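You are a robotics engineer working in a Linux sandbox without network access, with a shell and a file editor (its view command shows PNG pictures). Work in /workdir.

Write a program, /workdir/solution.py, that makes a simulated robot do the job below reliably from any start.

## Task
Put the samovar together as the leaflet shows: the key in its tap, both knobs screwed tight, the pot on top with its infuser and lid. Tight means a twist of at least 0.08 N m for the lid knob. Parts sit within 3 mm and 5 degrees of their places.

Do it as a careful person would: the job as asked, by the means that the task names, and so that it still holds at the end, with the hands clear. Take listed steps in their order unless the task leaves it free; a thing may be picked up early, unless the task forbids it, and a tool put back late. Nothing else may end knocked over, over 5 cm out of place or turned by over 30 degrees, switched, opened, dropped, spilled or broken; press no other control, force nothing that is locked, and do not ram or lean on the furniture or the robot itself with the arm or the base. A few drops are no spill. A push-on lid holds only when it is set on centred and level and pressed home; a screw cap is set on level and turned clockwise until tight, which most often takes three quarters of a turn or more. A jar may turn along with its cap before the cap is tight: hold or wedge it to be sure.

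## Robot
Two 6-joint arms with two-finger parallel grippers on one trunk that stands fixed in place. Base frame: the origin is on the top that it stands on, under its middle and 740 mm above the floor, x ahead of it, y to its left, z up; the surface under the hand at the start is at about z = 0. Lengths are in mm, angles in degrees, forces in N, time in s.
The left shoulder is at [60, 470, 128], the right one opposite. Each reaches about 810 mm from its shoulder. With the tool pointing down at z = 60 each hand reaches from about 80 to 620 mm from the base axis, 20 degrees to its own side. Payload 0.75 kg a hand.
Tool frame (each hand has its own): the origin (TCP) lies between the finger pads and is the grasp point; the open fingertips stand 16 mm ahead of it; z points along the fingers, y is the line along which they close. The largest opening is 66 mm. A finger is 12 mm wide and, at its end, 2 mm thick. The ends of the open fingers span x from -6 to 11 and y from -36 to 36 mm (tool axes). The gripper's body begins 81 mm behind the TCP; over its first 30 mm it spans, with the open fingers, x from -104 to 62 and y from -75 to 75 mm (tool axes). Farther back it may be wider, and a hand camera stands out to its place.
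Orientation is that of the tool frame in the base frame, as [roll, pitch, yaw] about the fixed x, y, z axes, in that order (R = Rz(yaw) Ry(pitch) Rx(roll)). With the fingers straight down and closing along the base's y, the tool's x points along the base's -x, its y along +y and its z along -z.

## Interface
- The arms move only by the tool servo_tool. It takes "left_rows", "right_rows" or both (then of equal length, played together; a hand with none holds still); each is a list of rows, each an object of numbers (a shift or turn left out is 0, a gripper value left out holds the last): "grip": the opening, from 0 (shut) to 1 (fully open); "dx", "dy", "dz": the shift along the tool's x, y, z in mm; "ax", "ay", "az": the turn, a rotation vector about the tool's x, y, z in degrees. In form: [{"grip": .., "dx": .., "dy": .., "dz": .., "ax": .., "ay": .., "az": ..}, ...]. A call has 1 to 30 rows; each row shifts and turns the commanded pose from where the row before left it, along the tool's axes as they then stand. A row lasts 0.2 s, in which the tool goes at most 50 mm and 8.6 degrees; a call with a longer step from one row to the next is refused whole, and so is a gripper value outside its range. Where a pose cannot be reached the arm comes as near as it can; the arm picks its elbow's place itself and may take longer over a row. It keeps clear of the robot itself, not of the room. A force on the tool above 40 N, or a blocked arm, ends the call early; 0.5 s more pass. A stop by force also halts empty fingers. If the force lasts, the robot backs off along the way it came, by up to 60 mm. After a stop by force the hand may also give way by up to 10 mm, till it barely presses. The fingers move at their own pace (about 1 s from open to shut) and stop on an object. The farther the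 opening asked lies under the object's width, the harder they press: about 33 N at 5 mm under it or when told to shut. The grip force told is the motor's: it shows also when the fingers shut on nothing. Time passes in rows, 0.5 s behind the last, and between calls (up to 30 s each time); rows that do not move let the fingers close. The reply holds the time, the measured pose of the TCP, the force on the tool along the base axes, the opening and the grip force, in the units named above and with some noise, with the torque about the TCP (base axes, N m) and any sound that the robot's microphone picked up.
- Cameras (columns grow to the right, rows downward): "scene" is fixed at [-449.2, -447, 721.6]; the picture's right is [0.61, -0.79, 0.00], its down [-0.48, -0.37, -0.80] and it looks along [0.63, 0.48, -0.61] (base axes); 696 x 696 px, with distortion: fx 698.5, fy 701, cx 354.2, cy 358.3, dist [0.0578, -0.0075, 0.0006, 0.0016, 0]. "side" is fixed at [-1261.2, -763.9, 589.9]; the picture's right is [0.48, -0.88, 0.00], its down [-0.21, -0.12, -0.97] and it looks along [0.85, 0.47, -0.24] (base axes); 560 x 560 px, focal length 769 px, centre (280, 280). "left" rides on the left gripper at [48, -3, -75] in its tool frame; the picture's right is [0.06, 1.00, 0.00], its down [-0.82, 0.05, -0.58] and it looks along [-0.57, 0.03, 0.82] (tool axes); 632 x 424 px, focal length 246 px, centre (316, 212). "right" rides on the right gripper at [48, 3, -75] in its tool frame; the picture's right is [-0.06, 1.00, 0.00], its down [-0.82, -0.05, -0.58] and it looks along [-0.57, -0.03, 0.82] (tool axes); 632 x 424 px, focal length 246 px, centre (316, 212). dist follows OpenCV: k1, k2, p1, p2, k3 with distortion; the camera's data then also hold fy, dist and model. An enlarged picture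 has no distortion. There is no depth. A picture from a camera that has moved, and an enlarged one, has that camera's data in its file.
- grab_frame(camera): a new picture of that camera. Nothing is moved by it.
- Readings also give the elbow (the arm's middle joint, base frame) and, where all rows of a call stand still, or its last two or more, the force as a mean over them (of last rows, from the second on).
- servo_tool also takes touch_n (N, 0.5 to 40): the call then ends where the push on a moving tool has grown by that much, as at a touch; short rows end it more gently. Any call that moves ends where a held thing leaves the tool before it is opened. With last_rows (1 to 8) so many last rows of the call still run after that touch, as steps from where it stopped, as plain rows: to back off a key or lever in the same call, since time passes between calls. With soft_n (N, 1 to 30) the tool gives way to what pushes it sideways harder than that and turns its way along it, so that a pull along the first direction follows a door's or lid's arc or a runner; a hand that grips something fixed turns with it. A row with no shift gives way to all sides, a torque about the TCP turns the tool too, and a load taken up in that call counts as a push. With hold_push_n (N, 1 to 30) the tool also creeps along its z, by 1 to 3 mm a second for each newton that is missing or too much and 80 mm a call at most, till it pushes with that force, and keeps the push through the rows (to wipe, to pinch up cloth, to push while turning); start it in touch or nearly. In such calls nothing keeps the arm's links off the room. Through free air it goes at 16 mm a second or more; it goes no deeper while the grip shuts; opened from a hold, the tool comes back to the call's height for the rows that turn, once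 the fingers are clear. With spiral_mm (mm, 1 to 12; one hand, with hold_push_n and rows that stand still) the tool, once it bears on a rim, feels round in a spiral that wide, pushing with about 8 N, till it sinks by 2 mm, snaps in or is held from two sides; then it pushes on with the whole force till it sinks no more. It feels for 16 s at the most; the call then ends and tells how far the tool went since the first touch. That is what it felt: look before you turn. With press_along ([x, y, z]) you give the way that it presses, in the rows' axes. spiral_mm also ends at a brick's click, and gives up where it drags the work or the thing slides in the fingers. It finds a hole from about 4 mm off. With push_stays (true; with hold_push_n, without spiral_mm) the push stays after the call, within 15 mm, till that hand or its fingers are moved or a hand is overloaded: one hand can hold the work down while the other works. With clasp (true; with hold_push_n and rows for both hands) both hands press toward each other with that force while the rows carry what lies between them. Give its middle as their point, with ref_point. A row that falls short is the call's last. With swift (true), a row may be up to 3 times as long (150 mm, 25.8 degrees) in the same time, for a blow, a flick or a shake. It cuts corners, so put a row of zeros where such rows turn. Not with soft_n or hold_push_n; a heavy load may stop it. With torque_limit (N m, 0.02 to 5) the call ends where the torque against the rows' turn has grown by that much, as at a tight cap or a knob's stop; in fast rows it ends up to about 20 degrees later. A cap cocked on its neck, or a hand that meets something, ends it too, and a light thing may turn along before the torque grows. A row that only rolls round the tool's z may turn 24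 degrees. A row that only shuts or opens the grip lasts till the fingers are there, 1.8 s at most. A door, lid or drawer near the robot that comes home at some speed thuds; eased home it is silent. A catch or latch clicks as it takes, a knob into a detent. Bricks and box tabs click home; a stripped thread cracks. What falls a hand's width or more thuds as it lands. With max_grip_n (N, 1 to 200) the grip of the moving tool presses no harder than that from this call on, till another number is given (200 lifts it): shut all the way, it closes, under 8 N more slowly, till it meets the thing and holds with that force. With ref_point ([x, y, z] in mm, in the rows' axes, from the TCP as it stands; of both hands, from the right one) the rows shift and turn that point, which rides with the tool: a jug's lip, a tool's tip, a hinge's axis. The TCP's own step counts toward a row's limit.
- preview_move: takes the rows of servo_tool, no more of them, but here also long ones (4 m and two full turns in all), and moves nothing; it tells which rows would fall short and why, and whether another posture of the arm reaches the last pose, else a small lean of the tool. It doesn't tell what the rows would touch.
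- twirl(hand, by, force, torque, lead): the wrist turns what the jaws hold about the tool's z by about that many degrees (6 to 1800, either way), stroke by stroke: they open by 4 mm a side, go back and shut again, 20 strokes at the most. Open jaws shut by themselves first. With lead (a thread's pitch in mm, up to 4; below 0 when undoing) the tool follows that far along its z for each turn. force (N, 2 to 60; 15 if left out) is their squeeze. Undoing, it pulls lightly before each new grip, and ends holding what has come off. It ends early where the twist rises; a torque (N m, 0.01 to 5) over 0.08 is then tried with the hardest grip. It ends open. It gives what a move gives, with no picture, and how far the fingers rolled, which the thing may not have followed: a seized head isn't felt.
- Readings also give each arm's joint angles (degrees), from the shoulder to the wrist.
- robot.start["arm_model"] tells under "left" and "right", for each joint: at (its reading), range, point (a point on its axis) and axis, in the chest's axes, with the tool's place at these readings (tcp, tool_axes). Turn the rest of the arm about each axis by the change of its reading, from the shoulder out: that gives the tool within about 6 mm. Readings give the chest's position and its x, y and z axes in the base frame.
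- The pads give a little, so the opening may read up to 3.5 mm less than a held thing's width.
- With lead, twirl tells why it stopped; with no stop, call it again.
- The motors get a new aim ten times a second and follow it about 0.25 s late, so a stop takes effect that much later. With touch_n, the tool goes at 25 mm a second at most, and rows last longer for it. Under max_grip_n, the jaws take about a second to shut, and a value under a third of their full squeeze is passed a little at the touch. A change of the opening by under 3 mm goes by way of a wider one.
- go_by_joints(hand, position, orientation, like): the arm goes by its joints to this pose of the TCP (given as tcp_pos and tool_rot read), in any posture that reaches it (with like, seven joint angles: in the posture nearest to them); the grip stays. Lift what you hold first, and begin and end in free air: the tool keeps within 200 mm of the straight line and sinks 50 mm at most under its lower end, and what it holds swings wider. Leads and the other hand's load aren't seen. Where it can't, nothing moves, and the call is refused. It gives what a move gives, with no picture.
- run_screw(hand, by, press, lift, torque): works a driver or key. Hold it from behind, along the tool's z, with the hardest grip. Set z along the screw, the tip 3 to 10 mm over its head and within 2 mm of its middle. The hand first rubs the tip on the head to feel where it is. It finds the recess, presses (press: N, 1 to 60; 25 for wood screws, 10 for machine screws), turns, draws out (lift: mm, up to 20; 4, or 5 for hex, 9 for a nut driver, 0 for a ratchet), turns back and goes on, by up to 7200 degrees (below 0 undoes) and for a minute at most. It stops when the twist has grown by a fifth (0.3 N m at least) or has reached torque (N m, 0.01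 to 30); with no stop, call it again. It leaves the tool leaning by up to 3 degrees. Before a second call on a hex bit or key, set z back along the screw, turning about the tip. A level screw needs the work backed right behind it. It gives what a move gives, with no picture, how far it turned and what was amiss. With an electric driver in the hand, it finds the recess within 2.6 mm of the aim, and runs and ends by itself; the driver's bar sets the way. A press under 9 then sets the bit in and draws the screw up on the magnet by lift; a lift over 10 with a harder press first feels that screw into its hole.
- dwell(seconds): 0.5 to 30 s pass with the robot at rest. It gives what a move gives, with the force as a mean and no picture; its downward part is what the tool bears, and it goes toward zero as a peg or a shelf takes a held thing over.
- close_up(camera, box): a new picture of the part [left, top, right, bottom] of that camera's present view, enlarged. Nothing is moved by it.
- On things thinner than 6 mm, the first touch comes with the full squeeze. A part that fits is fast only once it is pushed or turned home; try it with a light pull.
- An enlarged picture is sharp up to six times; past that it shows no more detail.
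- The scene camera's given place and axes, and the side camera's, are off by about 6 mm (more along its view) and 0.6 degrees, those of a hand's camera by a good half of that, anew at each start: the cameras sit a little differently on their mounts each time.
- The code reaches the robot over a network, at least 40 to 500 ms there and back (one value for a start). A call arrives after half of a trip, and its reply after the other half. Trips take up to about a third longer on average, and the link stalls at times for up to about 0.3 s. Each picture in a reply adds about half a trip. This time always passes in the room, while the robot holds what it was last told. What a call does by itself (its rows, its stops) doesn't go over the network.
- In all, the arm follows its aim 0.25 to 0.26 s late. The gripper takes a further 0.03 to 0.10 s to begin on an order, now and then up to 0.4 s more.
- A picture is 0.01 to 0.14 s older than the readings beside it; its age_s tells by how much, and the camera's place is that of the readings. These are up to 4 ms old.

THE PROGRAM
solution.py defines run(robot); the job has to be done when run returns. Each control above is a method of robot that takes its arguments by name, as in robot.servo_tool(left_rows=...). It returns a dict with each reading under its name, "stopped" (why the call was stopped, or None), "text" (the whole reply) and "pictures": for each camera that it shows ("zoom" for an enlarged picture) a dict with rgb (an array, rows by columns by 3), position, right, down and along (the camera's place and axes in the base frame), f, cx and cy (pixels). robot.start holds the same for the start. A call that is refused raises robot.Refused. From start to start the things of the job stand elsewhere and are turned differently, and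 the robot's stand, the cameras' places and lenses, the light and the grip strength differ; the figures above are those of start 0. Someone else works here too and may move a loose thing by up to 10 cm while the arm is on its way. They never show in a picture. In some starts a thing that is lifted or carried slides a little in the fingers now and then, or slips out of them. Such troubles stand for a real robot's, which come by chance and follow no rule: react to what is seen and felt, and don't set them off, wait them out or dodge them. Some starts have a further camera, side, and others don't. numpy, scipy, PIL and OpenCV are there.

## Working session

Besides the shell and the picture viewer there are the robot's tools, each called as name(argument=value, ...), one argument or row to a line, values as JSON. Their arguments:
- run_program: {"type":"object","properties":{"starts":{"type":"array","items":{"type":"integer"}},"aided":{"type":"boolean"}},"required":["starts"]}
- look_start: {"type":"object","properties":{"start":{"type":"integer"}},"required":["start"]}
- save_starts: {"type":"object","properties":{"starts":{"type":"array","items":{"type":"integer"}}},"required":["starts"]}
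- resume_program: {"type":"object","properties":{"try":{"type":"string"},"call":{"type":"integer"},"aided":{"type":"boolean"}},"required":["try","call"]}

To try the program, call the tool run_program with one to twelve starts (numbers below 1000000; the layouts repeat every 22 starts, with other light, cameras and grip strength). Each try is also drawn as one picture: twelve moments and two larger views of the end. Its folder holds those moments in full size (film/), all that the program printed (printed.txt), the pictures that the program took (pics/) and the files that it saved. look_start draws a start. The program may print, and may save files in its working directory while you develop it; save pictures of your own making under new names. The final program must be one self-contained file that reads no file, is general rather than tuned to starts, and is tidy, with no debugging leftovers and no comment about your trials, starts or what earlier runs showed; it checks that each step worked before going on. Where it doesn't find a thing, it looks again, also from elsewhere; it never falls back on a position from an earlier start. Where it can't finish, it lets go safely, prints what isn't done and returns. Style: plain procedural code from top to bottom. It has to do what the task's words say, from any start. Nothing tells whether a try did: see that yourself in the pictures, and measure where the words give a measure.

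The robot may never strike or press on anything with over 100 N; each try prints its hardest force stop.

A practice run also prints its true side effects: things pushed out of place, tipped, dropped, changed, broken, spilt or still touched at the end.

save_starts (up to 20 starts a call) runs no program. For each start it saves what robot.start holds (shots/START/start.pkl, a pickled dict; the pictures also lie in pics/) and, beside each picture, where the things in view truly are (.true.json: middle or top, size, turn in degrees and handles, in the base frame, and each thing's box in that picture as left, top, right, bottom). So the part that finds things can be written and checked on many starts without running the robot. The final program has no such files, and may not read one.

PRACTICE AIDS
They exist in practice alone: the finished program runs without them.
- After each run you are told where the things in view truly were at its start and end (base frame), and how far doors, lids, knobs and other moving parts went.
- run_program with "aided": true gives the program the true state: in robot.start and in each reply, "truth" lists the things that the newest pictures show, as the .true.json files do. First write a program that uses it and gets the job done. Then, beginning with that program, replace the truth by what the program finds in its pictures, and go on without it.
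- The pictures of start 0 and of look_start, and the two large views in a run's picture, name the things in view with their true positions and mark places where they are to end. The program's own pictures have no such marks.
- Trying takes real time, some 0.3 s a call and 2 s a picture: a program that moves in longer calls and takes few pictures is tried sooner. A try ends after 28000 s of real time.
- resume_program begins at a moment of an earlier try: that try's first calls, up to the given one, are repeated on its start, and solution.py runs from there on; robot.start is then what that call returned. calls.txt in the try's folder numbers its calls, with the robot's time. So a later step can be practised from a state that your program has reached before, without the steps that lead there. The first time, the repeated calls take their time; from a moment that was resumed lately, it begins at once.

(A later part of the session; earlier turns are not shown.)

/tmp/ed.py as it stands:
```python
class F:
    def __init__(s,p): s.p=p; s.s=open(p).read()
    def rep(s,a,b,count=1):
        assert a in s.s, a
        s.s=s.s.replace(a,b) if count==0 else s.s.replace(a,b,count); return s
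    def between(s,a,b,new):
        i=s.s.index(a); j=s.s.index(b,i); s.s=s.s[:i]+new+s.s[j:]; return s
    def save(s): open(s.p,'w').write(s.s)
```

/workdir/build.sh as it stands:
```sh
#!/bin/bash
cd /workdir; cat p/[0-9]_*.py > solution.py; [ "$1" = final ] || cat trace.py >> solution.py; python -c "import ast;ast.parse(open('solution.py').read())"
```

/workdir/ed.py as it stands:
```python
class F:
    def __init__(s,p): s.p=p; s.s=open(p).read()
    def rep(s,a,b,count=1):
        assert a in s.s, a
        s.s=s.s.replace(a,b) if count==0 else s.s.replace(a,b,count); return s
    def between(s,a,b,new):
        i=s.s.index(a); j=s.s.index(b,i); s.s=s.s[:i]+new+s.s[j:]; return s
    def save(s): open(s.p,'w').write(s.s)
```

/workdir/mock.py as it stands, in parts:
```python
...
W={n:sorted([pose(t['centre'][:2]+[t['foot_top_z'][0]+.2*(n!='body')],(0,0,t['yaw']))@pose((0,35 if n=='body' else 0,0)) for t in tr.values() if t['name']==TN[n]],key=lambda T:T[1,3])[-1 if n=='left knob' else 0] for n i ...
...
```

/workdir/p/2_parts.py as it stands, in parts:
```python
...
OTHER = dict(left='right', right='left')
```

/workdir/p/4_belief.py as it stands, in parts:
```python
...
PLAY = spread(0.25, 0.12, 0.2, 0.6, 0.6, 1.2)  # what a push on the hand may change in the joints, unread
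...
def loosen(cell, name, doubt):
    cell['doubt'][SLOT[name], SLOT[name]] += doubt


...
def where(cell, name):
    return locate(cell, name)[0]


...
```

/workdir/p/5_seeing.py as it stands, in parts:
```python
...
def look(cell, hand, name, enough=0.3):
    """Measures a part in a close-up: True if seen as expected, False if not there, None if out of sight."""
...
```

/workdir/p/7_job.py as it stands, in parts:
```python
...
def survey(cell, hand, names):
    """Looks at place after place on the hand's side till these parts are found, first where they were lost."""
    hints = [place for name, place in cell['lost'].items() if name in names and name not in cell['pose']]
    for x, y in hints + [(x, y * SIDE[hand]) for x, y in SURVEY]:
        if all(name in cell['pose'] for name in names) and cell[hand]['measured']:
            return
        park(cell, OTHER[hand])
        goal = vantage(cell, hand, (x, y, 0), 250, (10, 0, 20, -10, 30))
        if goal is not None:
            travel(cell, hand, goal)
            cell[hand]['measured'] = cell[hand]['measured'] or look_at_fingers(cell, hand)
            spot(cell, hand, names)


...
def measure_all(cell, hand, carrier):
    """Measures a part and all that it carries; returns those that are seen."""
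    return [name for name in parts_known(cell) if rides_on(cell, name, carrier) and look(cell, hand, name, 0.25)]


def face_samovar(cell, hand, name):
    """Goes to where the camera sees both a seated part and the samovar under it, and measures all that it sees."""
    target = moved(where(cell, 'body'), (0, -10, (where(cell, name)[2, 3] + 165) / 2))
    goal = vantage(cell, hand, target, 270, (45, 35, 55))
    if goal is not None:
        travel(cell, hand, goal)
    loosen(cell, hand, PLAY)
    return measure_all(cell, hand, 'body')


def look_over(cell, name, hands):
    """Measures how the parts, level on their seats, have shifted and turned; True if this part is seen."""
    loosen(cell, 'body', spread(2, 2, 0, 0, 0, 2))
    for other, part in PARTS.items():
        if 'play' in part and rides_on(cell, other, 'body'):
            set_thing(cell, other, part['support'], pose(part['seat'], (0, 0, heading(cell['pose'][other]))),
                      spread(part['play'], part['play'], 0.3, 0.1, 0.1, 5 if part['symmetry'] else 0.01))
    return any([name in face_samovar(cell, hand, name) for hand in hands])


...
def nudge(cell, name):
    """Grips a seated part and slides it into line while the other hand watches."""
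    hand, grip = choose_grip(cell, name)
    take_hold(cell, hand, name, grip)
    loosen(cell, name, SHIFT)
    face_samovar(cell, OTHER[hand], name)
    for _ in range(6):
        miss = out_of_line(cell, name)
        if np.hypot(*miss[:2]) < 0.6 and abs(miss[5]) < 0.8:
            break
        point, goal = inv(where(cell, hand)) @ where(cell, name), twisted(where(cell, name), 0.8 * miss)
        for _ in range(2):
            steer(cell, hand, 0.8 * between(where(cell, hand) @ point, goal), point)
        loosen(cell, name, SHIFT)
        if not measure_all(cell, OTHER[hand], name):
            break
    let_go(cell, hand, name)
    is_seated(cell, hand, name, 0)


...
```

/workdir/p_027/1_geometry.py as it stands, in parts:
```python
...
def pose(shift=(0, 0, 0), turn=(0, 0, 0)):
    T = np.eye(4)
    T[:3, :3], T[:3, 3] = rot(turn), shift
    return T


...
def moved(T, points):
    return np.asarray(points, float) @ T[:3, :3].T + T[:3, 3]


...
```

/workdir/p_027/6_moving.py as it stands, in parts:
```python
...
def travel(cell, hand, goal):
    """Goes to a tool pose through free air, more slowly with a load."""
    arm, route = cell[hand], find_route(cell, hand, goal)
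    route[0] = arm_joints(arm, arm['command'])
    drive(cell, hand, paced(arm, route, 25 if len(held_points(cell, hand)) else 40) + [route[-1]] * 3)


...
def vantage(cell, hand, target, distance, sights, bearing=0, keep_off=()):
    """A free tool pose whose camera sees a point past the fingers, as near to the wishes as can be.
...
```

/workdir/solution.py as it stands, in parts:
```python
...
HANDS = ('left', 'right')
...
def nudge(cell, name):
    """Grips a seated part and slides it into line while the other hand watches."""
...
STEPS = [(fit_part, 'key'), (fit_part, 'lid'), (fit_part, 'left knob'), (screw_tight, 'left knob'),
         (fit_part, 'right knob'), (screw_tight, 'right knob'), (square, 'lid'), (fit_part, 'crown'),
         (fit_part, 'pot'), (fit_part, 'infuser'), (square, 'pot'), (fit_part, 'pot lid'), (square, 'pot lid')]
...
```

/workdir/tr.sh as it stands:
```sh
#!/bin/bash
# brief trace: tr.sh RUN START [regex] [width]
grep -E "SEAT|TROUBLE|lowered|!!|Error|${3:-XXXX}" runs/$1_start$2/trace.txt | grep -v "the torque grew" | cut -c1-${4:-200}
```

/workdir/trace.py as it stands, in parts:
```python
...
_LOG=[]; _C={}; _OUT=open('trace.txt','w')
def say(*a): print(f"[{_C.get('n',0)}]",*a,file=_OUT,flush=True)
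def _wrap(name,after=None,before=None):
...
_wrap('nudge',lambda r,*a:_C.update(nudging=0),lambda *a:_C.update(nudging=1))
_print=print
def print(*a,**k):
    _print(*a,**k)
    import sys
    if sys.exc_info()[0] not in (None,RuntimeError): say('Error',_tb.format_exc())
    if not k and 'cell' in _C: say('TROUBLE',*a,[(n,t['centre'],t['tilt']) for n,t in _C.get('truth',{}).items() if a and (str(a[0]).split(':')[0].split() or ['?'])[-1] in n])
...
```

```bash
cd /workdir && cat > e1.py <<'E'
from ed import *
f=F('p/7_job.py')
f.between("def face_samovar","    if goal is not None:\n        travel(cell, hand, goal)\n    loosen(cell, hand, PLAY)\n    return measure_all",'''def face_samovar(cell, hand):
    """Goes to where the camera sees the whole samovar and measures its parts; returns those that are seen."""
    goal = vantage(cell, hand, moved(where(cell, 'body'), (0, -10, 160)), 290, (35, 45, 25))
''')
f.rep("face_samovar(cell, hand, name) for","face_samovar(cell, hand) for").rep("face_samovar(cell, OTHER[hand], name)","face_samovar(cell, OTHER[hand])")
f.rep("look(cell, hand, name, 0.25)]","look(cell, hand, name, 0.35)]")
f.save()
E
PYTHONPATH=. python e1.py && ./build.sh && sed -n 448,530p p/7_job.py; (MD=/tmp/m1 python mock.py 0 & MD=/tmp/m2 python mock.py 12 move:knob:20:-30; wait); grep -E "LINE|nudge|TROUBLE|Error" /tmp/m1/trace.txt /tmp/m2/trace.txt | cut -c1-200
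```

```text
    if not is_seated(cell, hand, name, rise):
        raise RuntimeError('it is not seen to sit right')


# ---------------------------------------------------------------- keeping the parts in line

SHIFT = spread(1.2, 1.2, 0.05, 0.05, 0.05, 2)  # of a part that slides on its seat


def measure_all(cell, hand, carrier):
    """Measures a part and all that it carries; returns those that are seen."""
    return [name for name in parts_known(cell) if rides_on(cell, name, carrier) and look(cell, hand, name, 0.35)]


def face_samovar(cell, hand):
    """Goes to where the camera sees the whole samovar and measures its parts; returns those that are seen."""
    goal = vantage(cell, hand, moved(where(cell, 'body'), (0, -10, 160)), 290, (35, 45, 25))
    if goal is not None:
        travel(cell, hand, goal)
    loosen(cell, hand, PLAY)
    return measure_all(cell, hand, 'body')


def look_over(cell, name, hands):
    """Measures how the parts, level on their seats, have shifted and turned; True if this part is seen."""
    loosen(cell, 'body', spread(2, 2, 0, 0, 0, 2))
    for other, part in PARTS.items():
        if 'play' in part and rides_on(cell, other, 'body'):
            set_thing(cell, other, part['support'], pose(part['seat'], (0, 0, heading(cell['pose'][other]))),
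                      spread(part['play'], part['play'], 0.3, 0.1, 0.1, 5 if part['symmetry'] else 0.01))
    return any([name in face_samovar(cell, hand) for hand in hands])


def out_of_line(cell, name):
    """The twist that would bring a seated part to the samovar's axis and heading."""
    T, body = where(cell, name), where(cell, 'body')
    turn = heading(inv(T) @ body) if PARTS[name]['symmetry'] else 0
    return np.r_[between(T, pose((*body[:2, 3], T[2, 3])))[:2], 0, 0, 0, turn]


def nudge(cell, name):
    """Grips a seated part and slides it into line while the other hand watches."""
    hand, grip = choose_grip(cell, name)
    take_hold(cell, hand, name, grip)
    loosen(cell, name, SHIFT)
    face_samovar(cell, OTHER[hand])
    for _ in range(6):
        miss = out_of_line(cell, name)
        if np.hypot(*miss[:2]) < 0.6 and abs(miss[5]) < 0.8:
            break
        point, goal = inv(where(cell, hand)) @ where(cell, name), twisted(where(cell, name), 0.8 * miss)
        for _ in range(2):
            steer(cell, hand, 0.8 * between(where(cell, hand) @ point, goal), point)
        loosen(cell, name, SHIFT)
        if not measure_all(cell, OTHER[hand], name):
            break
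    let_go(cell, hand, name)
    is_seated(cell, hand, name, 0)


def square(cell, name):
    """Brings a part that the work has shifted or turned back in line, asking less with each try."""
    for slack in (1, 1.3, 1.6, 1.9):
        level = cell['parent'].get(name) == PARTS[name]['support'] and lean(where(cell, name)) < 3.5
        if not level or not look_over(cell, name, HANDS):
            fit_part(cell, name)
            continue
        miss = out_of_line(cell, name) / slack
        if np.hypot(*miss[:2]) < PARTS[name]['within'] and abs(miss[5]) < 2.2:
            return
        nudge(cell, name)
    raise RuntimeError('it does not stay in line with the samovar')


# ---------------------------------------------------------------- screwing the knobs on

TIGHT = 0.145  # N m beyond the friction of a free turn; the task asks for 0.08
ROLL = np.eye(6)[5]


def twist_felt(cell, hand):
    return -np.dot(cell['reply'][hand + '_wrist_torque'], read_tool(cell['reply'], hand)[:3, 2])

key: 'knob'
The samovar is put together.
calls 379 pics 211 sim 814 cpu 58 [] []
/tmp/m1/trace.txt:[229] LINE lid True lid -0.3,-0.6/-0.8
/tmp/m1/trace.txt:[356] LINE lid True lid 0.0,-0.9/-1.4
/tmp/m1/trace.txt:[372] LINE lid True lid -0.1,-0.8/-1.5
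/tmp/m1/trace.txt:[533] LINE pot True lid 0.2,-0.5/-1.7 | crown 0.2,0.3 | pot -0.0,0.6/-0.2 | infuser 0.1,0.6
/tmp/m1/trace.txt:[588] LINE pot lid True lid 0.3,-0.4/-1.7 | crown 0.3,0.3 | pot 0.2,0.8/-0.3 | infuser 0.0,0.5 | pot lid -0.3,-0.2
/tmp/m1/trace.txt:[590] TROUBLE The samovar is put together. []
/tmp/m1/trace.txt:[590] TROUBLE calls 379 pics 211 sim 814 cpu 58 [] [] []
/tmp/m2/trace.txt:[1] Error Traceback (most recent call last):
/tmp/m2/trace.txt:KeyError: 'knob'
/tmp/m2/trace.txt:[1] Error Traceback (most recent call last):
/tmp/m2/trace.txt:KeyError: 'knob'
/tmp/m2/trace.txt:[1] Error Traceback (most recent call last):
/tmp/m2/trace.txt:KeyError: 'knob'
/tmp/m2/trace.txt:[1] Error Traceback (most recent call last):
/tmp/m2/trace.txt:KeyError: 'knob'
/tmp/m2/trace.txt:[1] Error Traceback (most recent call last):
/tmp/m2/trace.txt:KeyError: 'knob'
/tmp/m2/trace.txt:[1] Error Traceback (most recent call last):
/tmp/m2/trace.txt:KeyError: 'knob'
/tmp/m2/trace.txt:[1] Error Traceback (most recent call last):
/tmp/m2/trace.txt:KeyError: 'knob'
/tmp/m2/trace.txt:[1] Error Traceback (most recent call last):
/tmp/m2/trace.txt:KeyError: 'knob'
/tmp/m2/trace.txt:[1] Error Traceback (most recent call last):
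/tmp/m2/trace.txt:KeyError: 'knob'
/tmp/m2/trace.txt:[1] Error Traceback (most recent call last):
/tmp/m2/trace.txt:KeyError: 'knob'
/tmp/m2/trace.txt:[1] Error Traceback (most recent call last):
/tmp/m2/trace.txt:KeyError: 'knob'
/tmp/m2/trace.txt:[1] Error Traceback (most recent call last):
/tmp/m2/trace.txt:KeyError: 'knob'
/tmp/m2/trace.txt:[1] Error Traceback (most recent call last):
/tmp/m2/trace.txt:KeyError: 'knob'
/tmp/m2/trace.txt:[1] Error Traceback (most recent call last):
/tmp/m2/trace.txt:KeyError: 'knob'
/tmp/m2/trace.txt:[1] Error Traceback (most recent call last):
/tmp/m2/trace.txt:KeyError: 'knob'
/tmp/m2/trace.txt:[1] Error Traceback (most recent call last):
/tmp/m2/trace.txt:KeyError: 'knob'
/tmp/m2/trace.txt:[1] Error Traceback (most recent call last):
/tmp/m2/trace.txt:KeyError: 'knob'
/tmp/m2/trace.txt:[1] Error Traceback (most recent call last):
/tmp/m2/trace.txt:KeyError: 'knob'
/tmp/m2/trace.txt:[1] Error Traceback (most recent call last):
/tmp/m2/trace.txt:KeyError: 'knob'
/tmp/m2/trace.txt:[1] Error Traceback (most recent call last):
/tmp/m2/trace.txt:KeyError: 'knob'
/tmp/m2/trace.txt:[1] Error Traceback (most recent call last):
/tmp/m2/trace.txt:KeyError: 'knob'
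/tmp/m2/trace.txt:[1] Error Traceback (most recent call last):
/tmp/m2/trace.txt:KeyError: 'knob'
/tmp/m2/trace.txt:[1] Error Traceback (most recent call last):
/tmp/m2/trace.txt:KeyError: 'knob'
/tmp/m2/trace.txt:[1] Error Traceback (most recent call last):
/tmp/m2/trace.txt:KeyError: 'knob'
/tmp/m2/trace.txt:[1] Error Traceback (most recent call last):
/tmp/m2/trace.txt:KeyError: 'knob'
/tmp/m2/trace.txt:[1] Error Traceback (most recent call last):
/tmp/m2/trace.txt:KeyError: 'knob'
/tmp/m2/trace.txt:[1] Error Traceback (most recent call last):
/tmp/m2/trace.txt:KeyError: 'knob'
/tmp/m2/trace.txt:[1] Error Traceback (most recent call last):
/tmp/m2/trace.txt:KeyError: 'knob'
/tmp/m2/trace.txt:[1] Error Traceback (most recent call last):
/tmp/m2/trace.txt:KeyError: 'knob'
/tmp/m2/trace.txt:[1] Error Traceback (most recent call last):
/tmp/m2/trace.txt:KeyError: 'knob'
/tmp/m2/trace.txt:[1] Error Traceback (most recent call last):
/tmp/m2/trace.txt:KeyError: 'knob'
/tmp/m2/trace.txt:[1] Error Traceback (most recent call last):
/tmp/m2/trace.txt:KeyError: 'knob'
/tmp/m2/trace.txt:[1] Error Traceback (most recent call last):
/tmp/m2/trace.txt:KeyError: 'knob'
/tmp/m2/trace.txt:[1] Error Traceback (most recent call last):
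/tmp/m2/trace.txt:KeyError: 'knob'
/tmp/m2/trace.txt:[1] Error Traceback (most recent call last):
/tmp/m2/trace.txt:KeyError: 'knob'
/tmp/m2/trace.txt:[1] Error Traceback (most recent call last):
/tmp/m2/trace.txt:KeyError: 'knob'
/tmp/m2/trace.txt:[1] Error Traceback (most recent call last):
/tmp/m2/trace.txt:KeyError: 'knob'
/tmp/m2/trace.txt:[1] Error Traceback (most recent call last):
/tmp/m2/trace.txt:KeyError: 'knob'
/tmp/m2/trace.txt:[1] Error Traceback (most recent call last):
/tmp/m2/trace.txt:KeyError: 'knob'
/tmp/m2/trace.txt:[1] Error Traceback (most recent call last):
/tmp/m2/trace.txt:KeyError: 'knob'
/tmp/m2/trace.txt:[1] Error Traceback (most recent call last):
/tmp/m2/trace.txt:KeyError: 'knob'
/tmp/m2/trace.txt:[1] Error Traceback (most recent call last):
/tmp/m2/trace.txt:KeyError: 'knob'
/tmp/m2/trace.txt:[1] Error Traceback (most recent call last):
/tmp/m2/trace.txt:KeyError: 'knob'
/tmp/m2/trace.txt:[1] Error Traceback (most recent call last):
/tmp/m2/trace.txt:KeyError: 'knob'
/tmp/m2/trace.txt:[1] Error Traceback (most recent call last):
/tmp/m2/trace.txt:KeyError: 'knob'
/tmp/m2/trace.txt:[1] Error Traceback (most recent call last):
/tmp/m2/trace.txt:KeyError: 'knob'
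/tmp/m2/trace.txt:[1] Error Traceback (most recent call last):
/tmp/m2/trace.txt:KeyError: 'knob'
/tmp/m2/trace.txt:[1] Error Traceback (most recent call last):
/tmp/m2/trace.txt:KeyError: 'knob'
/tmp/m2/trace.txt:[1] Error Traceback (most recent call last):
/tmp/m2/trace.txt:KeyError: 'knob'
/tmp/m2/trace.txt:[1] Error Traceback (most recent call last):
/tmp/m2/trace.txt:KeyError: 'knob'
/tmp/m2/trace.txt:[1] Error Traceback (most recent call last):
/tmp/m2/trace.txt:KeyError: 'knob'
/tmp/m2/trace.txt:[1] Error Traceback (most recent call last):
/tmp/m2/trace.txt:KeyError: 'knob'
/tmp/m2/trace.txt:[1] Error Traceback (most recent call last):
/tmp/m2/trace.txt:KeyError: 'knob'
/tmp/m2/trace.txt:[1] Error Traceback (most recent call last):
/tmp/m2/trace.txt:KeyError: 'knob'
/tmp/m2/trace.txt:[1] Error Traceback (most recent call last):
/tmp/m2/trace.txt:KeyError: 'knob'
/tmp/m2/trace.txt:[1] Error Traceback (most recent call last):
/tmp/m2/trace.txt:KeyError: 'knob'
/tmp/m2/trace.txt:[1] Error Traceback (most recent call last):
/tmp/m2/trace.txt:KeyError: 'knob'
/tmp/m2/trace.txt:[1] Error Traceback (most recent call last):
/tmp/m2/trace.txt:KeyError: 'knob'
/tmp/m2/trace.txt:[1] Error Traceback (most recent call last):
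/tmp/m2/trace.txt:KeyError: 'knob'
/tmp/m2/trace.txt:[1] Error Traceback (most recent call last):
/tmp/m2/trace.txt:KeyError: 'knob'
/tmp/m2/trace.txt:[1] Error Traceback (most recent call last):
/tmp/m2/trace.txt:KeyError: 'knob'
/tmp/m2/trace.txt:[1] Error Traceback (most recent call last):
/tmp/m2/trace.txt:KeyError: 'knob'
/tmp/m2/trace.txt:[1] Error Traceback (most recent call last):
/tmp/m2/trace.txt:KeyError: 'knob'
/tmp/m2/trace.txt:[1] Error Traceback (most recent call last):
/tmp/m2/trace.txt:KeyError: 'knob'
/tmp/m2/trace.txt:[1] Error Traceback (most recent call last):
/tmp/m2/trace.txt:KeyError: 'knob'
/tmp/m2/trace.txt:[1] Error Traceback (most recent call last):
/tmp/m2/trace.txt:KeyError: 'knob'
/tmp/m2/trace.txt:[1] Error Traceback (most recent call last):
/tmp/m2/trace.txt:KeyError: 'knob'
/tmp/m2/trace.txt:[1] Error Traceback (most recent call last):
/tmp/m2/trace.txt:KeyError: 'knob'
/tmp/m2/trace.txt:[1] Error Traceback (most recent call last):
/tmp/m2/trace.txt:KeyError: 'knob'
/tmp/m2/trace.txt:[1] Error Traceback (most recent call last):
/tmp/m2/trace.txt:KeyError: 'knob'
/tmp/m2/trace.txt:[1] Error Traceback (most recent call last):
/tmp/m2/trace.txt:KeyError: 'knob'
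/tmp/m2/trace.txt:[1] Error Traceback (most recent call last):
/tmp/m2/trace.txt:KeyError: 'knob'
/tmp/m2/trace.txt:[1] Error Traceback (most recent call last):
/tmp/m2/trace.txt:KeyError: 'knob'
< truncated lines 240-2362 >
...p/m2/trace.txt:[1] Error Traceback (most recent call last):
/tmp/m2/trace.txt:KeyError: 'knob'
/tmp/m2/trace.txt:RecursionError: maximum recursion depth exceeded
/tmp/m2/trace.txt:[1] Error Traceback (most recent call last):
/tmp/m2/trace.txt:KeyError: 'knob'
/tmp/m2/trace.txt:RecursionError: maximum recursion depth exceeded
/tmp/m2/trace.txt:[1] Error Traceback (most recent call last):
/tmp/m2/trace.txt:KeyError: 'knob'
/tmp/m2/trace.txt:RecursionError: maximum recursion depth exceeded
/tmp/m2/trace.txt:[1] Error Traceback (most recent call last):
/tmp/m2/trace.txt:KeyError: 'knob'
/tmp/m2/trace.txt:RecursionError: maximum recursion depth exceeded
/tmp/m2/trace.txt:[1] Error Traceback (most recent call last):
/tmp/m2/trace.txt:KeyError: 'knob'
/tmp/m2/trace.txt:RecursionError: maximum recursion depth exceeded
/tmp/m2/trace.txt:[1] Error Traceback (most recent call last):
/tmp/m2/trace.txt:KeyError: 'knob'
/tmp/m2/trace.txt:RecursionError: maximum recursion depth exceeded
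/tmp/m2/trace.txt:[1] Error Traceback (most recent call last):
/tmp/m2/trace.txt:KeyError: 'knob'
/tmp/m2/trace.txt:RecursionError: maximum recursion depth exceeded
/tmp/m2/trace.txt:[1] Error Traceback (most recent call last):
/tmp/m2/trace.txt:KeyError: 'knob'
/tmp/m2/trace.txt:RecursionError: maximum recursion depth exceeded
/tmp/m2/trace.txt:[1] Error Traceback (most recent call last):
/tmp/m2/trace.txt:KeyError: 'knob'
/tmp/m2/trace.txt:RecursionError: maximum recursion depth exceeded
/tmp/m2/trace.txt:[1] Error Traceback (most recent call last):
/tmp/m2/trace.txt:KeyError: 'knob'
/tmp/m2/trace.txt:RecursionError: maximum recursion depth exceeded
/tmp/m2/trace.txt:[1] Error Traceback (most recent call last):
/tmp/m2/trace.txt:KeyError: 'knob'
/tmp/m2/trace.txt:RecursionError: maximum recursion depth exceeded
/tmp/m2/trace.txt:[1] Error Traceback (most recent call last):
/tmp/m2/trace.txt:KeyError: 'knob'
/tmp/m2/trace.txt:RecursionError: maximum recursion depth exceeded
/tmp/m2/trace.txt:[1] Error Traceback (most recent call last):
/tmp/m2/trace.txt:KeyError: 'knob'
/tmp/m2/trace.txt:RecursionError: maximum recursion depth exceeded
/tmp/m2/trace.txt:[1] Error Traceback (most recent call last):
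/tmp/m2/trace.txt:KeyError: 'knob'
/tmp/m2/trace.txt:RecursionError: maximum recursion depth exceeded
/tmp/m2/trace.txt:[1] Error Traceback (most recent call last):
/tmp/m2/trace.txt:KeyError: 'knob'
/tmp/m2/trace.txt:RecursionError: maximum recursion depth exceeded
/tmp/m2/trace.txt:[1] Error Traceback (most recent call last):
/tmp/m2/trace.txt:KeyError: 'knob'
/tmp/m2/trace.txt:RecursionError: maximum recursion depth exceeded
/tmp/m2/trace.txt:[1] Error Traceback (most recent call last):
/tmp/m2/trace.txt:KeyError: 'knob'
/tmp/m2/trace.txt:RecursionError: maximum recursion depth exceeded
/tmp/m2/trace.txt:[1] Error Traceback (most recent call last):
/tmp/m2/trace.txt:KeyError: 'knob'
/tmp/m2/trace.txt:RecursionError: maximum recursion depth exceeded
/tmp/m2/trace.txt:[1] Error Traceback (most recent call last):
/tmp/m2/trace.txt:KeyError: 'knob'
/tmp/m2/trace.txt:RecursionError: maximum recursion depth exceeded
/tmp/m2/trace.txt:[1] Error Traceback (most recent call last):
/tmp/m2/trace.txt:KeyError: 'knob'
/tmp/m2/trace.txt:RecursionError: maximum recursion depth exceeded
/tmp/m2/trace.txt:[1] Error Traceback (most recent call last):
/tmp/m2/trace.txt:KeyError: 'knob'
/tmp/m2/trace.txt:RecursionError: maximum recursion depth exceeded
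/tmp/m2/trace.txt:[1] Error Traceback (most recent call last):
/tmp/m2/trace.txt:KeyError: 'knob'
/tmp/m2/trace.txt:RecursionError: maximum recursion depth exceeded
/tmp/m2/trace.txt:[1] Error Traceback (most recent call last):
/tmp/m2/trace.txt:KeyError: 'knob'
/tmp/m2/trace.txt:RecursionError: maximum recursion depth exceeded
/tmp/m2/trace.txt:[1] Error Traceback (most recent call last):
/tmp/m2/trace.txt:KeyError: 'knob'
/tmp/m2/trace.txt:RecursionError: maximum recursion depth exceeded
/tmp/m2/trace.txt:[1] Error Traceback (most recent call last):
/tmp/m2/trace.txt:KeyError: 'knob'
/tmp/m2/trace.txt:RecursionError: maximum recursion depth exceeded
/tmp/m2/trace.txt:[1] Error Traceback (most recent call last):
/tmp/m2/trace.txt:KeyError: 'knob'
/tmp/m2/trace.txt:RecursionError: maximum recursion depth exceeded
/tmp/m2/trace.txt:[1] Error Traceback (most recent call last):
/tmp/m2/trace.txt:KeyError: 'knob'
/tmp/m2/trace.txt:RecursionError: maximum recursion depth exceeded
/tmp/m2/trace.txt:[1] Error Traceback (most recent call last):
/tmp/m2/trace.txt:KeyError: 'knob'
/tmp/m2/trace.txt:RecursionError: maximum recursion depth exceeded
/tmp/m2/trace.txt:[1] Error Traceback (most recent call last):
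/tmp/m2/trace.txt:KeyError: 'knob'
/tmp/m2/trace.txt:RecursionError: maximum recursion depth exceeded
/tmp/m2/trace.txt:[1] Error Traceback (most recent call last):
/tmp/m2/trace.txt:KeyError: 'knob'
/tmp/m2/trace.txt:RecursionError: maximum recursion depth exceeded
/tmp/m2/trace.txt:[1] Error Traceback (most recent call last):
/tmp/m2/trace.txt:KeyError: 'knob'
/tmp/m2/trace.txt:RecursionError: maximum recursion depth exceeded
/tmp/m2/trace.txt:[1] Error Traceback (most recent call last):
/tmp/m2/trace.txt:KeyError: 'knob'
/tmp/m2/trace.txt:RecursionError: maximum recursion depth exceeded
/tmp/m2/trace.txt:[1] Error Traceback (most recent call last):
/tmp/m2/trace.txt:KeyError: 'knob'
/tmp/m2/trace.txt:RecursionError: maximum recursion depth exceeded
/tmp/m2/trace.txt:[1] Error Traceback (most recent call last):
/tmp/m2/trace.txt:KeyError: 'knob'
/tmp/m2/trace.txt:RecursionError: maximum recursion depth exceeded
/tmp/m2/trace.txt:[1] Error Traceback (most recent call last):
/tmp/m2/trace.txt:KeyError: 'knob'
/tmp/m2/trace.txt:RecursionError: maximum recursion depth exceeded
/tmp/m2/trace.txt:[1] Error Traceback (most recent call last):
/tmp/m2/trace.txt:KeyError: 'knob'
/tmp/m2/trace.txt:RecursionError: maximum recursion depth exceeded
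/tmp/m2/trace.txt:[1] Error Traceback (most recent call last):
/tmp/m2/trace.txt:KeyError: 'knob'
/tmp/m2/trace.txt:RecursionError: maximum recursion depth exceeded
/tmp/m2/trace.txt:[1] Error Traceback (most recent call last):
/tmp/m2/trace.txt:KeyError: 'knob'
/tmp/m2/trace.txt:RecursionError: maximum recursion depth exceeded
/tmp/m2/trace.txt:[1] Error Traceback (most recent call last):
/tmp/m2/trace.txt:KeyError: 'knob'
/tmp/m2/trace.txt:RecursionError: maximum recursion depth exceeded
/tmp/m2/trace.txt:[1] Error Traceback (most recent call last):
/tmp/m2/trace.txt:KeyError: 'knob'
/tmp/m2/trace.txt:RecursionError: maximum recursion depth exceeded
/tmp/m2/trace.txt:[1] Error Traceback (most recent call last):
/tmp/m2/trace.txt:KeyError: 'knob'
/tmp/m2/trace.txt:RecursionError: maximum recursion depth exceeded
/tmp/m2/trace.txt:[1] Error Traceback (most recent call last):
/tmp/m2/trace.txt:KeyError: 'knob'
/tmp/m2/trace.txt:RecursionError: maximum recursion depth exceeded
/tmp/m2/trace.txt:[1] Error Traceback (most recent call last):
/tmp/m2/trace.txt:KeyError: 'knob'
/tmp/m2/trace.txt:RecursionError: maximum recursion depth exceeded
/tmp/m2/trace.txt:[1] Error Traceback (most recent call last):
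/tmp/m2/trace.txt:KeyError: 'knob'
/tmp/m2/trace.txt:RecursionError: maximum recursion depth exceeded
/tmp/m2/trace.txt:[1] Error Traceback (most recent call last):
/tmp/m2/trace.txt:KeyError: 'knob'
/tmp/m2/trace.txt:RecursionError: maximum recursion depth exceeded
/tmp/m2/trace.txt:[1] Error Traceback (most recent call last):
/tmp/m2/trace.txt:KeyError: 'knob'
/tmp/m2/trace.txt:RecursionError: maximum recursion depth exceeded
/tmp/m2/trace.txt:[1] Error Traceback (most recent call last):
/tmp/m2/trace.txt:KeyError: 'knob'
/tmp/m2/trace.txt:RecursionError: maximum recursion depth exceeded
/tmp/m2/trace.txt:[1] Error Traceback (most recent call last):
/tmp/m2/trace.txt:KeyError: 'knob'
/tmp/m2/trace.txt:RecursionError: maximum recursion depth exceeded
/tmp/m2/trace.txt:[1] Error Traceback (most recent call last):
/tmp/m2/trace.txt:KeyError: 'knob'
/tmp/m2/trace.txt:RecursionError: maximum recursion depth exceeded
/tmp/m2/trace.txt:[1] Error Traceback (most recent call last):
/tmp/m2/trace.txt:KeyError: 'knob'
/tmp/m2/trace.txt:RecursionError: maximum recursion depth exceeded
/tmp/m2/trace.txt:[1] Error Traceback (most recent call last):
/tmp/m2/trace.txt:KeyError: 'knob'
/tmp/m2/trace.txt:RecursionError: maximum recursion depth exceeded
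/tmp/m2/trace.txt:[1] Error Traceback (most recent call last):
/tmp/m2/trace.txt:KeyError: 'knob'
/tmp/m2/trace.txt:RecursionError: maximum recursion depth exceeded
/tmp/m2/trace.txt:[1] Error Traceback (most recent call last):
/tmp/m2/trace.txt:KeyError: 'knob'
/tmp/m2/trace.txt:RecursionError: maximum recursion depth exceeded
/tmp/m2/trace.txt:[1] Error Traceback (most recent call last):
/tmp/m2/trace.txt:KeyError: 'knob'
/tmp/m2/trace.txt:RecursionError: maximum recursion depth exceeded
/tmp/m2/trace.txt:[1] Error Traceback (most recent call last):
/tmp/m2/trace.txt:KeyError: 'knob'
/tmp/m2/trace.txt:RecursionError: maximum recursion depth exceeded
/tmp/m2/trace.txt:[1] Error Traceback (most recent call last):
/tmp/m2/trace.txt:KeyError: 'knob'
/tmp/m2/trace.txt:RecursionError: maximum recursion depth exceeded
/tmp/m2/trace.txt:[1] Error Traceback (most recent call last):
/tmp/m2/trace.txt:KeyError: 'knob'
/tmp/m2/trace.txt:RecursionError: maximum recursion depth exceeded
/tmp/m2/trace.txt:[1] Error Traceback (most recent call last):
/tmp/m2/trace.txt:KeyError: 'knob'
/tmp/m2/trace.txt:RecursionError: maximum recursion depth exceeded
/tmp/m2/trace.txt:[1] Error Traceback (most recent call last):
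/tmp/m2/trace.txt:KeyError: 'knob'
/tmp/m2/trace.txt:RecursionError: maximum recursion depth exceeded
/tmp/m2/trace.txt:[1] Error Traceback (most recent call last):
/tmp/m2/trace.txt:KeyError: 'knob'
/tmp/m2/trace.txt:RecursionError: maximum recursion depth exceeded
/tmp/m2/trace.txt:[1] Error Traceback (most recent call last):
/tmp/m2/trace.txt:KeyError: 'knob'
/tmp/m2/trace.txt:RecursionError: maximum recursion depth exceeded
/tmp/m2/trace.txt:[1] Error Traceback (most recent call last):
/tmp/m2/trace.txt:KeyError: 'knob'
/tmp/m2/trace.txt:RecursionError: maximum recursion depth exceeded
/tmp/m2/trace.txt:[1] Error Traceback (most recent call last):
/tmp/m2/trace.txt:KeyError: 'knob'
/tmp/m2/trace.txt:RecursionError: maximum recursion depth exceeded
/tmp/m2/trace.txt:[1] Error Traceback (most recent call last):
/tmp/m2/trace.txt:KeyError: 'knob'
/tmp/m2/trace.txt:RecursionError: maximum recursion depth exceeded
/tmp/m2/trace.txt:[1] Error Traceback (most recent call last):
/tmp/m2/trace.txt:KeyError: 'knob'
/tmp/m2/trace.txt:RecursionError: maximum recursion depth exceeded
/tmp/m2/trace.txt:[1] Error Traceback (most recent call last):
/tmp/m2/trace.txt:KeyError: 'knob'
/tmp/m2/trace.txt:RecursionError: maximum recursion depth exceeded
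/tmp/m2/trace.txt:[1] Error Traceback (most recent call last):
/tmp/m2/trace.txt:KeyError: 'knob'
/tmp/m2/trace.txt:RecursionError: maximum recursion depth exceeded
/tmp/m2/trace.txt:[1] Error Traceback (most recent call last):
/tmp/m2/trace.txt:KeyError: 'knob'
/tmp/m2/trace.txt:RecursionError: maximum recursion depth exceededTraceback (most recent call last):
  File "solution.py", line 1827, in attempt
  File "solution.py", line 1846, in next_step
  File "solution.py", line 1816, in prepare
  File "solution.py", line 1171, in park
  File "solution.py", line 1868, in g
  File "solution.py", line 1102, in travel
  File "solution.py", line 1868, in g
  File "solution.py", line 1034, in drive
  File "solution.py", line 1939, in f
  File "/workdir/mock.py", line 77, in servo_tool
    if e[0]=='move' and np.linalg.norm(s.T[h][:3,3]-W[e[1]][:3,3])<(260 if e[1]=='body' else 130) and (e[1]!='body' or h in s.held):
                                                    ~^^^^^^
KeyError: 'knob'

During handling of the above exception, another exception occurred:

Traceback (most recent call last):
  File "solution.py", line 1949, in run
  File "solution.py", line 1849, in run
  File "solution.py", line 1830, in attempt
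  File "solution.py", line 1932, in print
  File "solution.py", line 1863, in say
  File "solution.py", line 1932, in print
  File "solution.py", line 1863, in say
  File "solution.py", line 1932, in print
  File "solution.py", line 1863, in say
  File "solution.py", line 1932, in print
  File "solution.py", line 1863, in say
  File "solution.py", line 1932, in print
  File "solution.py", line 1863, in say
  File "solution.py", line 1932, in print
  File "solution.py", line 1863, in say
  File "solution.py", line 1932, in print
  File "solution.py", line 1863, in say
  File "solution.py", line 1932, in print
  File "solution.py", line 1863, in say
  File "solution.py", line 1932, in print
  File "solution.py", line 1863, in say
  File "solution.py", line 1932, in print
  File "solution.py", line 1863, in say
  File "solution.py", line 1932, in print
  File "solution.py", line 1863, in say
  File "solution.py", line 1932, in print
  File "solution.py", line 1863, in say
  File "solution.py", line 1932, in print
  File "solution.py", line 1863, in say
  File "solution.py", line 1932, in print
  File "solution.py", line 1863, in say
  File "solution.py", line 1932, in print
  File "solution.py", line 1863, in say
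  File "solution.py", line 1932, in print
  File "solution.py", line 1863, in say
  File "solution.py", line 1932, in print
  File "solution.py", line 1863, in say
  File "solution.py", line 1932, in print
  File "solution.py", line 1863, in say
  File "solution.py", line 1932, in print
  File "solution.py", line 1863, in say
  File "solution.py", line 1932, in print
  File "solution.py", line 1863, in say
  File "solution.py", line 1932, in print
  File "solution.py", line 1863, in say
  File "solution.py", line 1932, in print
  File "solution.py", line 1863, in say
  File "solution.py", line 1932, in print
  File "solution.py", line 1863, in say
  File "solution.py", line 1932, in print
  File "solution.py", line 1863, in say
  File "solution.py", line 1932, in print
  File "solution.py", line 1863, in say
  File "solution.py", line 1932, in print
  File "solution.py", line 1863, in say
  File "solution.py", line 1932, in print
  File "solution.py", line 1863, in say
  File "solution.py", line 1932, in print
  File "solution.py", line 1863, in say
  File "solution.py", line 1932, in print
  File "solution.py", line 1863, in say
  File "solution.py", line 1932, in print
  File "solution.py", line 1863, in say
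  File "solution.py", line 1932, in print
  File "solution.py", line 1863, in say
  File "solution.py", line 1932, in print
  File "solution.py", line 1863, in say
  File "solution.py", line 1932, in print
  File "solution.py", line 1863, in say
  File "solution.py", line 1932, in print
  File "solution.py", line 1863, in say
  File "solution.py", line 1932, in print
  File "solution.py", line 1863, in say
< truncated lines 92-1992 >
...ay
  File "solution.py", line 1932, in print
  File "solution.py", line 1863, in say
  File "solution.py", line 1932, in print
  File "solution.py", line 1863, in say
  File "solution.py", line 1932, in print
  File "solution.py", line 1863, in say
  File "solution.py", line 1932, in print
  File "solution.py", line 1863, in say
  File "solution.py", line 1932, in print
  File "solution.py", line 1863, in say
  File "solution.py", line 1932, in print
  File "solution.py", line 1863, in say
  File "solution.py", line 1932, in print
  File "solution.py", line 1863, in say
  File "solution.py", line 1932, in print
  File "solution.py", line 1863, in say
  File "solution.py", line 1932, in print
  File "solution.py", line 1863, in say
  File "solution.py", line 1932, in print
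  File "solution.py", line 1863, in say
  File "solution.py", line 1932, in print
  File "solution.py", line 1863, in say
  File "solution.py", line 1932, in print
  File "solution.py", line 1863, in say
  File "solution.py", line 1932, in print
  File "solution.py", line 1863, in say
  File "solution.py", line 1932, in print
  File "solution.py", line 1863, in say
  File "solution.py", line 1932, in print
  File "solution.py", line 1863, in say
  File "solution.py", line 1932, in print
  File "solution.py", line 1863, in say
  File "solution.py", line 1932, in print
  File "solution.py", line 1863, in say
  File "solution.py", line 1932, in print
  File "solution.py", line 1863, in say
  File "solution.py", line 1932, in print
  File "solution.py", line 1863, in say
  File "solution.py", line 1932, in print
  File "solution.py", line 1863, in say
  File "solution.py", line 1932, in print
    return "".join(format_exception(sys.exception(), limit=limit, chain=chain))
                   ~~~~~~~~~~~~~~~~^^^^^^^^^^^^^^^^^^^^^^^^^^^^^^^^^^^^^^^^^^^
    te = TracebackException(type(value), value, tb, limit=limit, compact=True)
    context = TracebackException(
        type(e.__context__),
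    ...<6 lines>...
        max_group_depth=max_group_depth,
        _seen=_seen)
    self.stack = StackSummary._extract_from_extended_frame_gen(
                 ~~~~~~~~~~~~~~~~~~~~~~~~~~~~~~~~~~~~~~~~~~~~~^
        _walk_tb_with_full_positions(exc_traceback),
        ^^^^^^^^^^^^^^^^^^^^^^^^^^^^^^^^^^^^^^^^^^^^
        limit=limit, lookup_lines=lookup_lines,
        ^^^^^^^^^^^^^^^^^^^^^^^^^^^^^^^^^^^^^^^
        capture_locals=capture_locals)
        ^^^^^^^^^^^^^^^^^^^^^^^^^^^^^^
    f.line
    self._set_lines()
    ~~~~~~~~~~~~~~~^^
    line = linecache.getline(self.filename, lineno).rstrip()
           ~~~~~~~~~~~~~~~~~^^^^^^^^^^^^^^^^^^^^^^^
    lines = getlines(filename, module_globals)
RecursionError: maximum recursion depth exceeded
```

```bash
cd /workdir && cat > e1.py <<'E'
from ed import *
f=F('trace.py')
f.rep("""def say(*a): print(f"[{_C.get('n',0)}]",*a,file=_OUT,flush=True)""","""_print=print
def say(*a): _print(f"[{_C.get('n',0)}]",*a,file=_OUT,flush=True)""")
f.rep("_print=print\ndef print(","def print(")
f.save()
E
PYTHONPATH=. python e1.py 2>&1 | tail -3 && ./build.sh && sed -i 's/| cut -c1-${4:-200}/| cut -c1-${4:-200} | head -60/' tr.sh && cat > mock_extra.py <<'E'
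if os.environ.get('PUSH'):
    _lo=look_over; _done=set()
    def look_over(c,n,hs):
        if len(hs)>1 and n not in _done:
            _done.add(n); M=pose(W[n][:3,3])@pose((1.5,1.5,0),(0,0,4))@pose(-W[n][:3,3])
            for m in W:
                if m==n or (n=='lid' and 'knob' in m) or (n=='pot' and m=='infuser'): W[m]=M@W[m]
        return _lo(c,n,hs)
E
(PUSH=1 MD=/tmp/m1 python mock.py 0 & MD=/tmp/m2 python mock.py 12 "move:left knob:20:-30"; wait) 2>&1 | tail -8 | cut -c1-200; grep -hE "LINE|nudge|TROUBLE|Error" /tmp/m1/trace.txt /tmp/m2/trace.txt | cut -c1-170 | head -40; rm mock_extra.py
```

```text
left knob: it is no longer where it was
The samovar is put together.
calls 381 pics 223 sim 822 cpu 59 [] []
The samovar is put together.
calls 473 pics 346 sim 972 cpu 74 ['pot lid', 'infuser', 'left knob', 'right knob'] []
[229] LINE lid True lid -0.3,-0.6/-0.8
[356] LINE lid True lid 0.0,-0.9/-1.4
[372] LINE lid True lid -1.5,0.6/2.5
[389]   nudge lid -1.4,1.3/2.0
[393]   nudge lid -1.1,1.2/0.9
[397]   nudge lid -0.8,0.9/0.5
[401]   nudge lid -0.5,0.6/0.2
[405]   nudge lid -0.3,0.4/0.1
[424] LINE lid True lid -0.5,-0.6/0.8
[587] LINE pot True lid 0.2,-0.6/0.3 | crown 0.7,-0.6 | pot -0.3,0.7/3.3 | infuser -0.2,0.7
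[606]   nudge lid 0.2,-0.5/0.2 | crown 0.8,-0.4 | pot -2.6,1.3/3.3 | infuser -4.8,1.9
[610]   nudge lid 0.3,-0.4/0.2 | crown 0.7,-0.4 | pot 2.2,-1.1/3.3 | infuser 1.0,-1.0
[614]   nudge lid 0.2,-0.5/0.2 | crown 0.8,-0.4 | pot -2.0,0.9/3.3 | infuser -4.1,1.3
[618]   nudge lid 0.2,-0.4/0.2 | crown 0.8,-0.4 | pot 0.3,-1.1/3.3 | infuser -1.8,-1.1
[622]   nudge lid 0.2,-0.5/0.2 | crown 0.8,-0.3 | pot -2.4,0.4/3.3 | infuser -5.2,0.4
[626]   nudge lid 0.2,-0.5/0.2 | crown 0.8,-0.3 | pot -0.6,-0.6/3.3 | infuser -3.7,-0.7
[651] LINE pot True lid 0.3,-0.8/0.3 | crown 0.6,-1.1 | pot 0.0,0.6/3.3 | infuser 0.9,-2.5
[671]   nudge lid 0.4,-0.5/0.2 | crown 0.7,-1.0 | pot -0.0,0.3/3.3 | infuser 0.8,-3.0
[675]   nudge lid 0.4,-0.5/0.2 | crown 0.7,-1.0 | pot 0.4,0.1/3.3 | infuser 1.5,-3.2
[679]   nudge lid 0.4,-0.5/0.2 | crown 0.7,-1.0 | pot 0.3,0.1/3.3 | infuser 1.4,-3.4
[683]   nudge lid 0.4,-0.5/0.2 | crown 0.7,-1.0 | pot 0.1,0.1/3.3 | infuser 1.3,-3.6
[687]   nudge lid 0.4,-0.5/0.2 | crown 0.7,-1.0 | pot 0.0,0.1/3.3 | infuser 1.2,-3.8
[691]   nudge lid 0.4,-0.5/0.2 | crown 0.7,-1.0 | pot -0.0,0.0/3.3 | infuser 1.2,-4.0
[717] LINE pot True lid 0.2,-0.7/0.3 | crown 0.5,-0.9 | pot -0.1,0.8/3.3 | infuser 0.8,-4.0
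[773] LINE pot lid True lid 0.4,-0.6/0.3 | crown 0.8,-0.5 | pot -0.1,1.1/3.4 | infuser -0.4,0.0 | pot lid -1.0,-2.7
[792]   nudge lid 0.5,-0.4/0.2 | crown 0.8,-0.7 | pot -0.0,1.2/3.4 | infuser -0.3,0.1 | pot lid -0.9,-3.0
[795]   nudge lid 0.5,-0.4/0.2 | crown 0.8,-0.7 | pot -0.0,1.2/3.4 | infuser -0.3,0.1 | pot lid -0.1,-0.8
[798]   nudge lid 0.5,-0.4/0.2 | crown 0.8,-0.7 | pot -0.0,1.2/3.4 | infuser -0.3,0.2 | pot lid 0.0,-0.1
[817] LINE pot lid True lid 0.2,-0.7/0.2 | crown 0.2,-0.5 | pot 0.2,1.4/3.4 | infuser -0.0,1.1 | pot lid -0.4,0.4
[819] TROUBLE The samovar is put together. []
[819] TROUBLE calls 473 pics 346 sim 972 cpu 74 ['pot lid', 'infuser', 'left knob', 'right knob'] [] []
[122] TROUBLE left knob: it is no longer where it was []
[248] LINE lid True lid -0.4,-0.5/-0.8
[368] LINE lid True lid 0.3,-1.0/-1.5
[384] LINE lid True lid 0.1,-1.0/-1.6
[546] LINE pot True lid 0.4,-0.5/-1.8 | crown 0.3,0.2 | pot -0.3,0.9/-0.1 | infuser -0.1,0.7
[602] LINE pot lid True lid 0.5,-0.5/-1.8 | crown 0.4,0.2 | pot -0.2,0.9/-0.1 | infuser -0.2,0.6 | pot lid -0.2,0.0
[604] TROUBLE The samovar is put together. []
[604] TROUBLE calls 381 pics 223 sim 822 cpu 59 [] [] []
```

```bash
cd /workdir && ./build.sh && cat >> solution.py <<'E'

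_sq=square
def square(c,n):
    if n not in _C.setdefault('forced',set()):
        _C['forced'].add(n); look_over(c,n,HANDS); nudge(c,n)
    _sq(c,n)
STEPS[:]=[(square if s is _sq else s,n) for s,n in STEPS]
E
```

```text
(no output)
```

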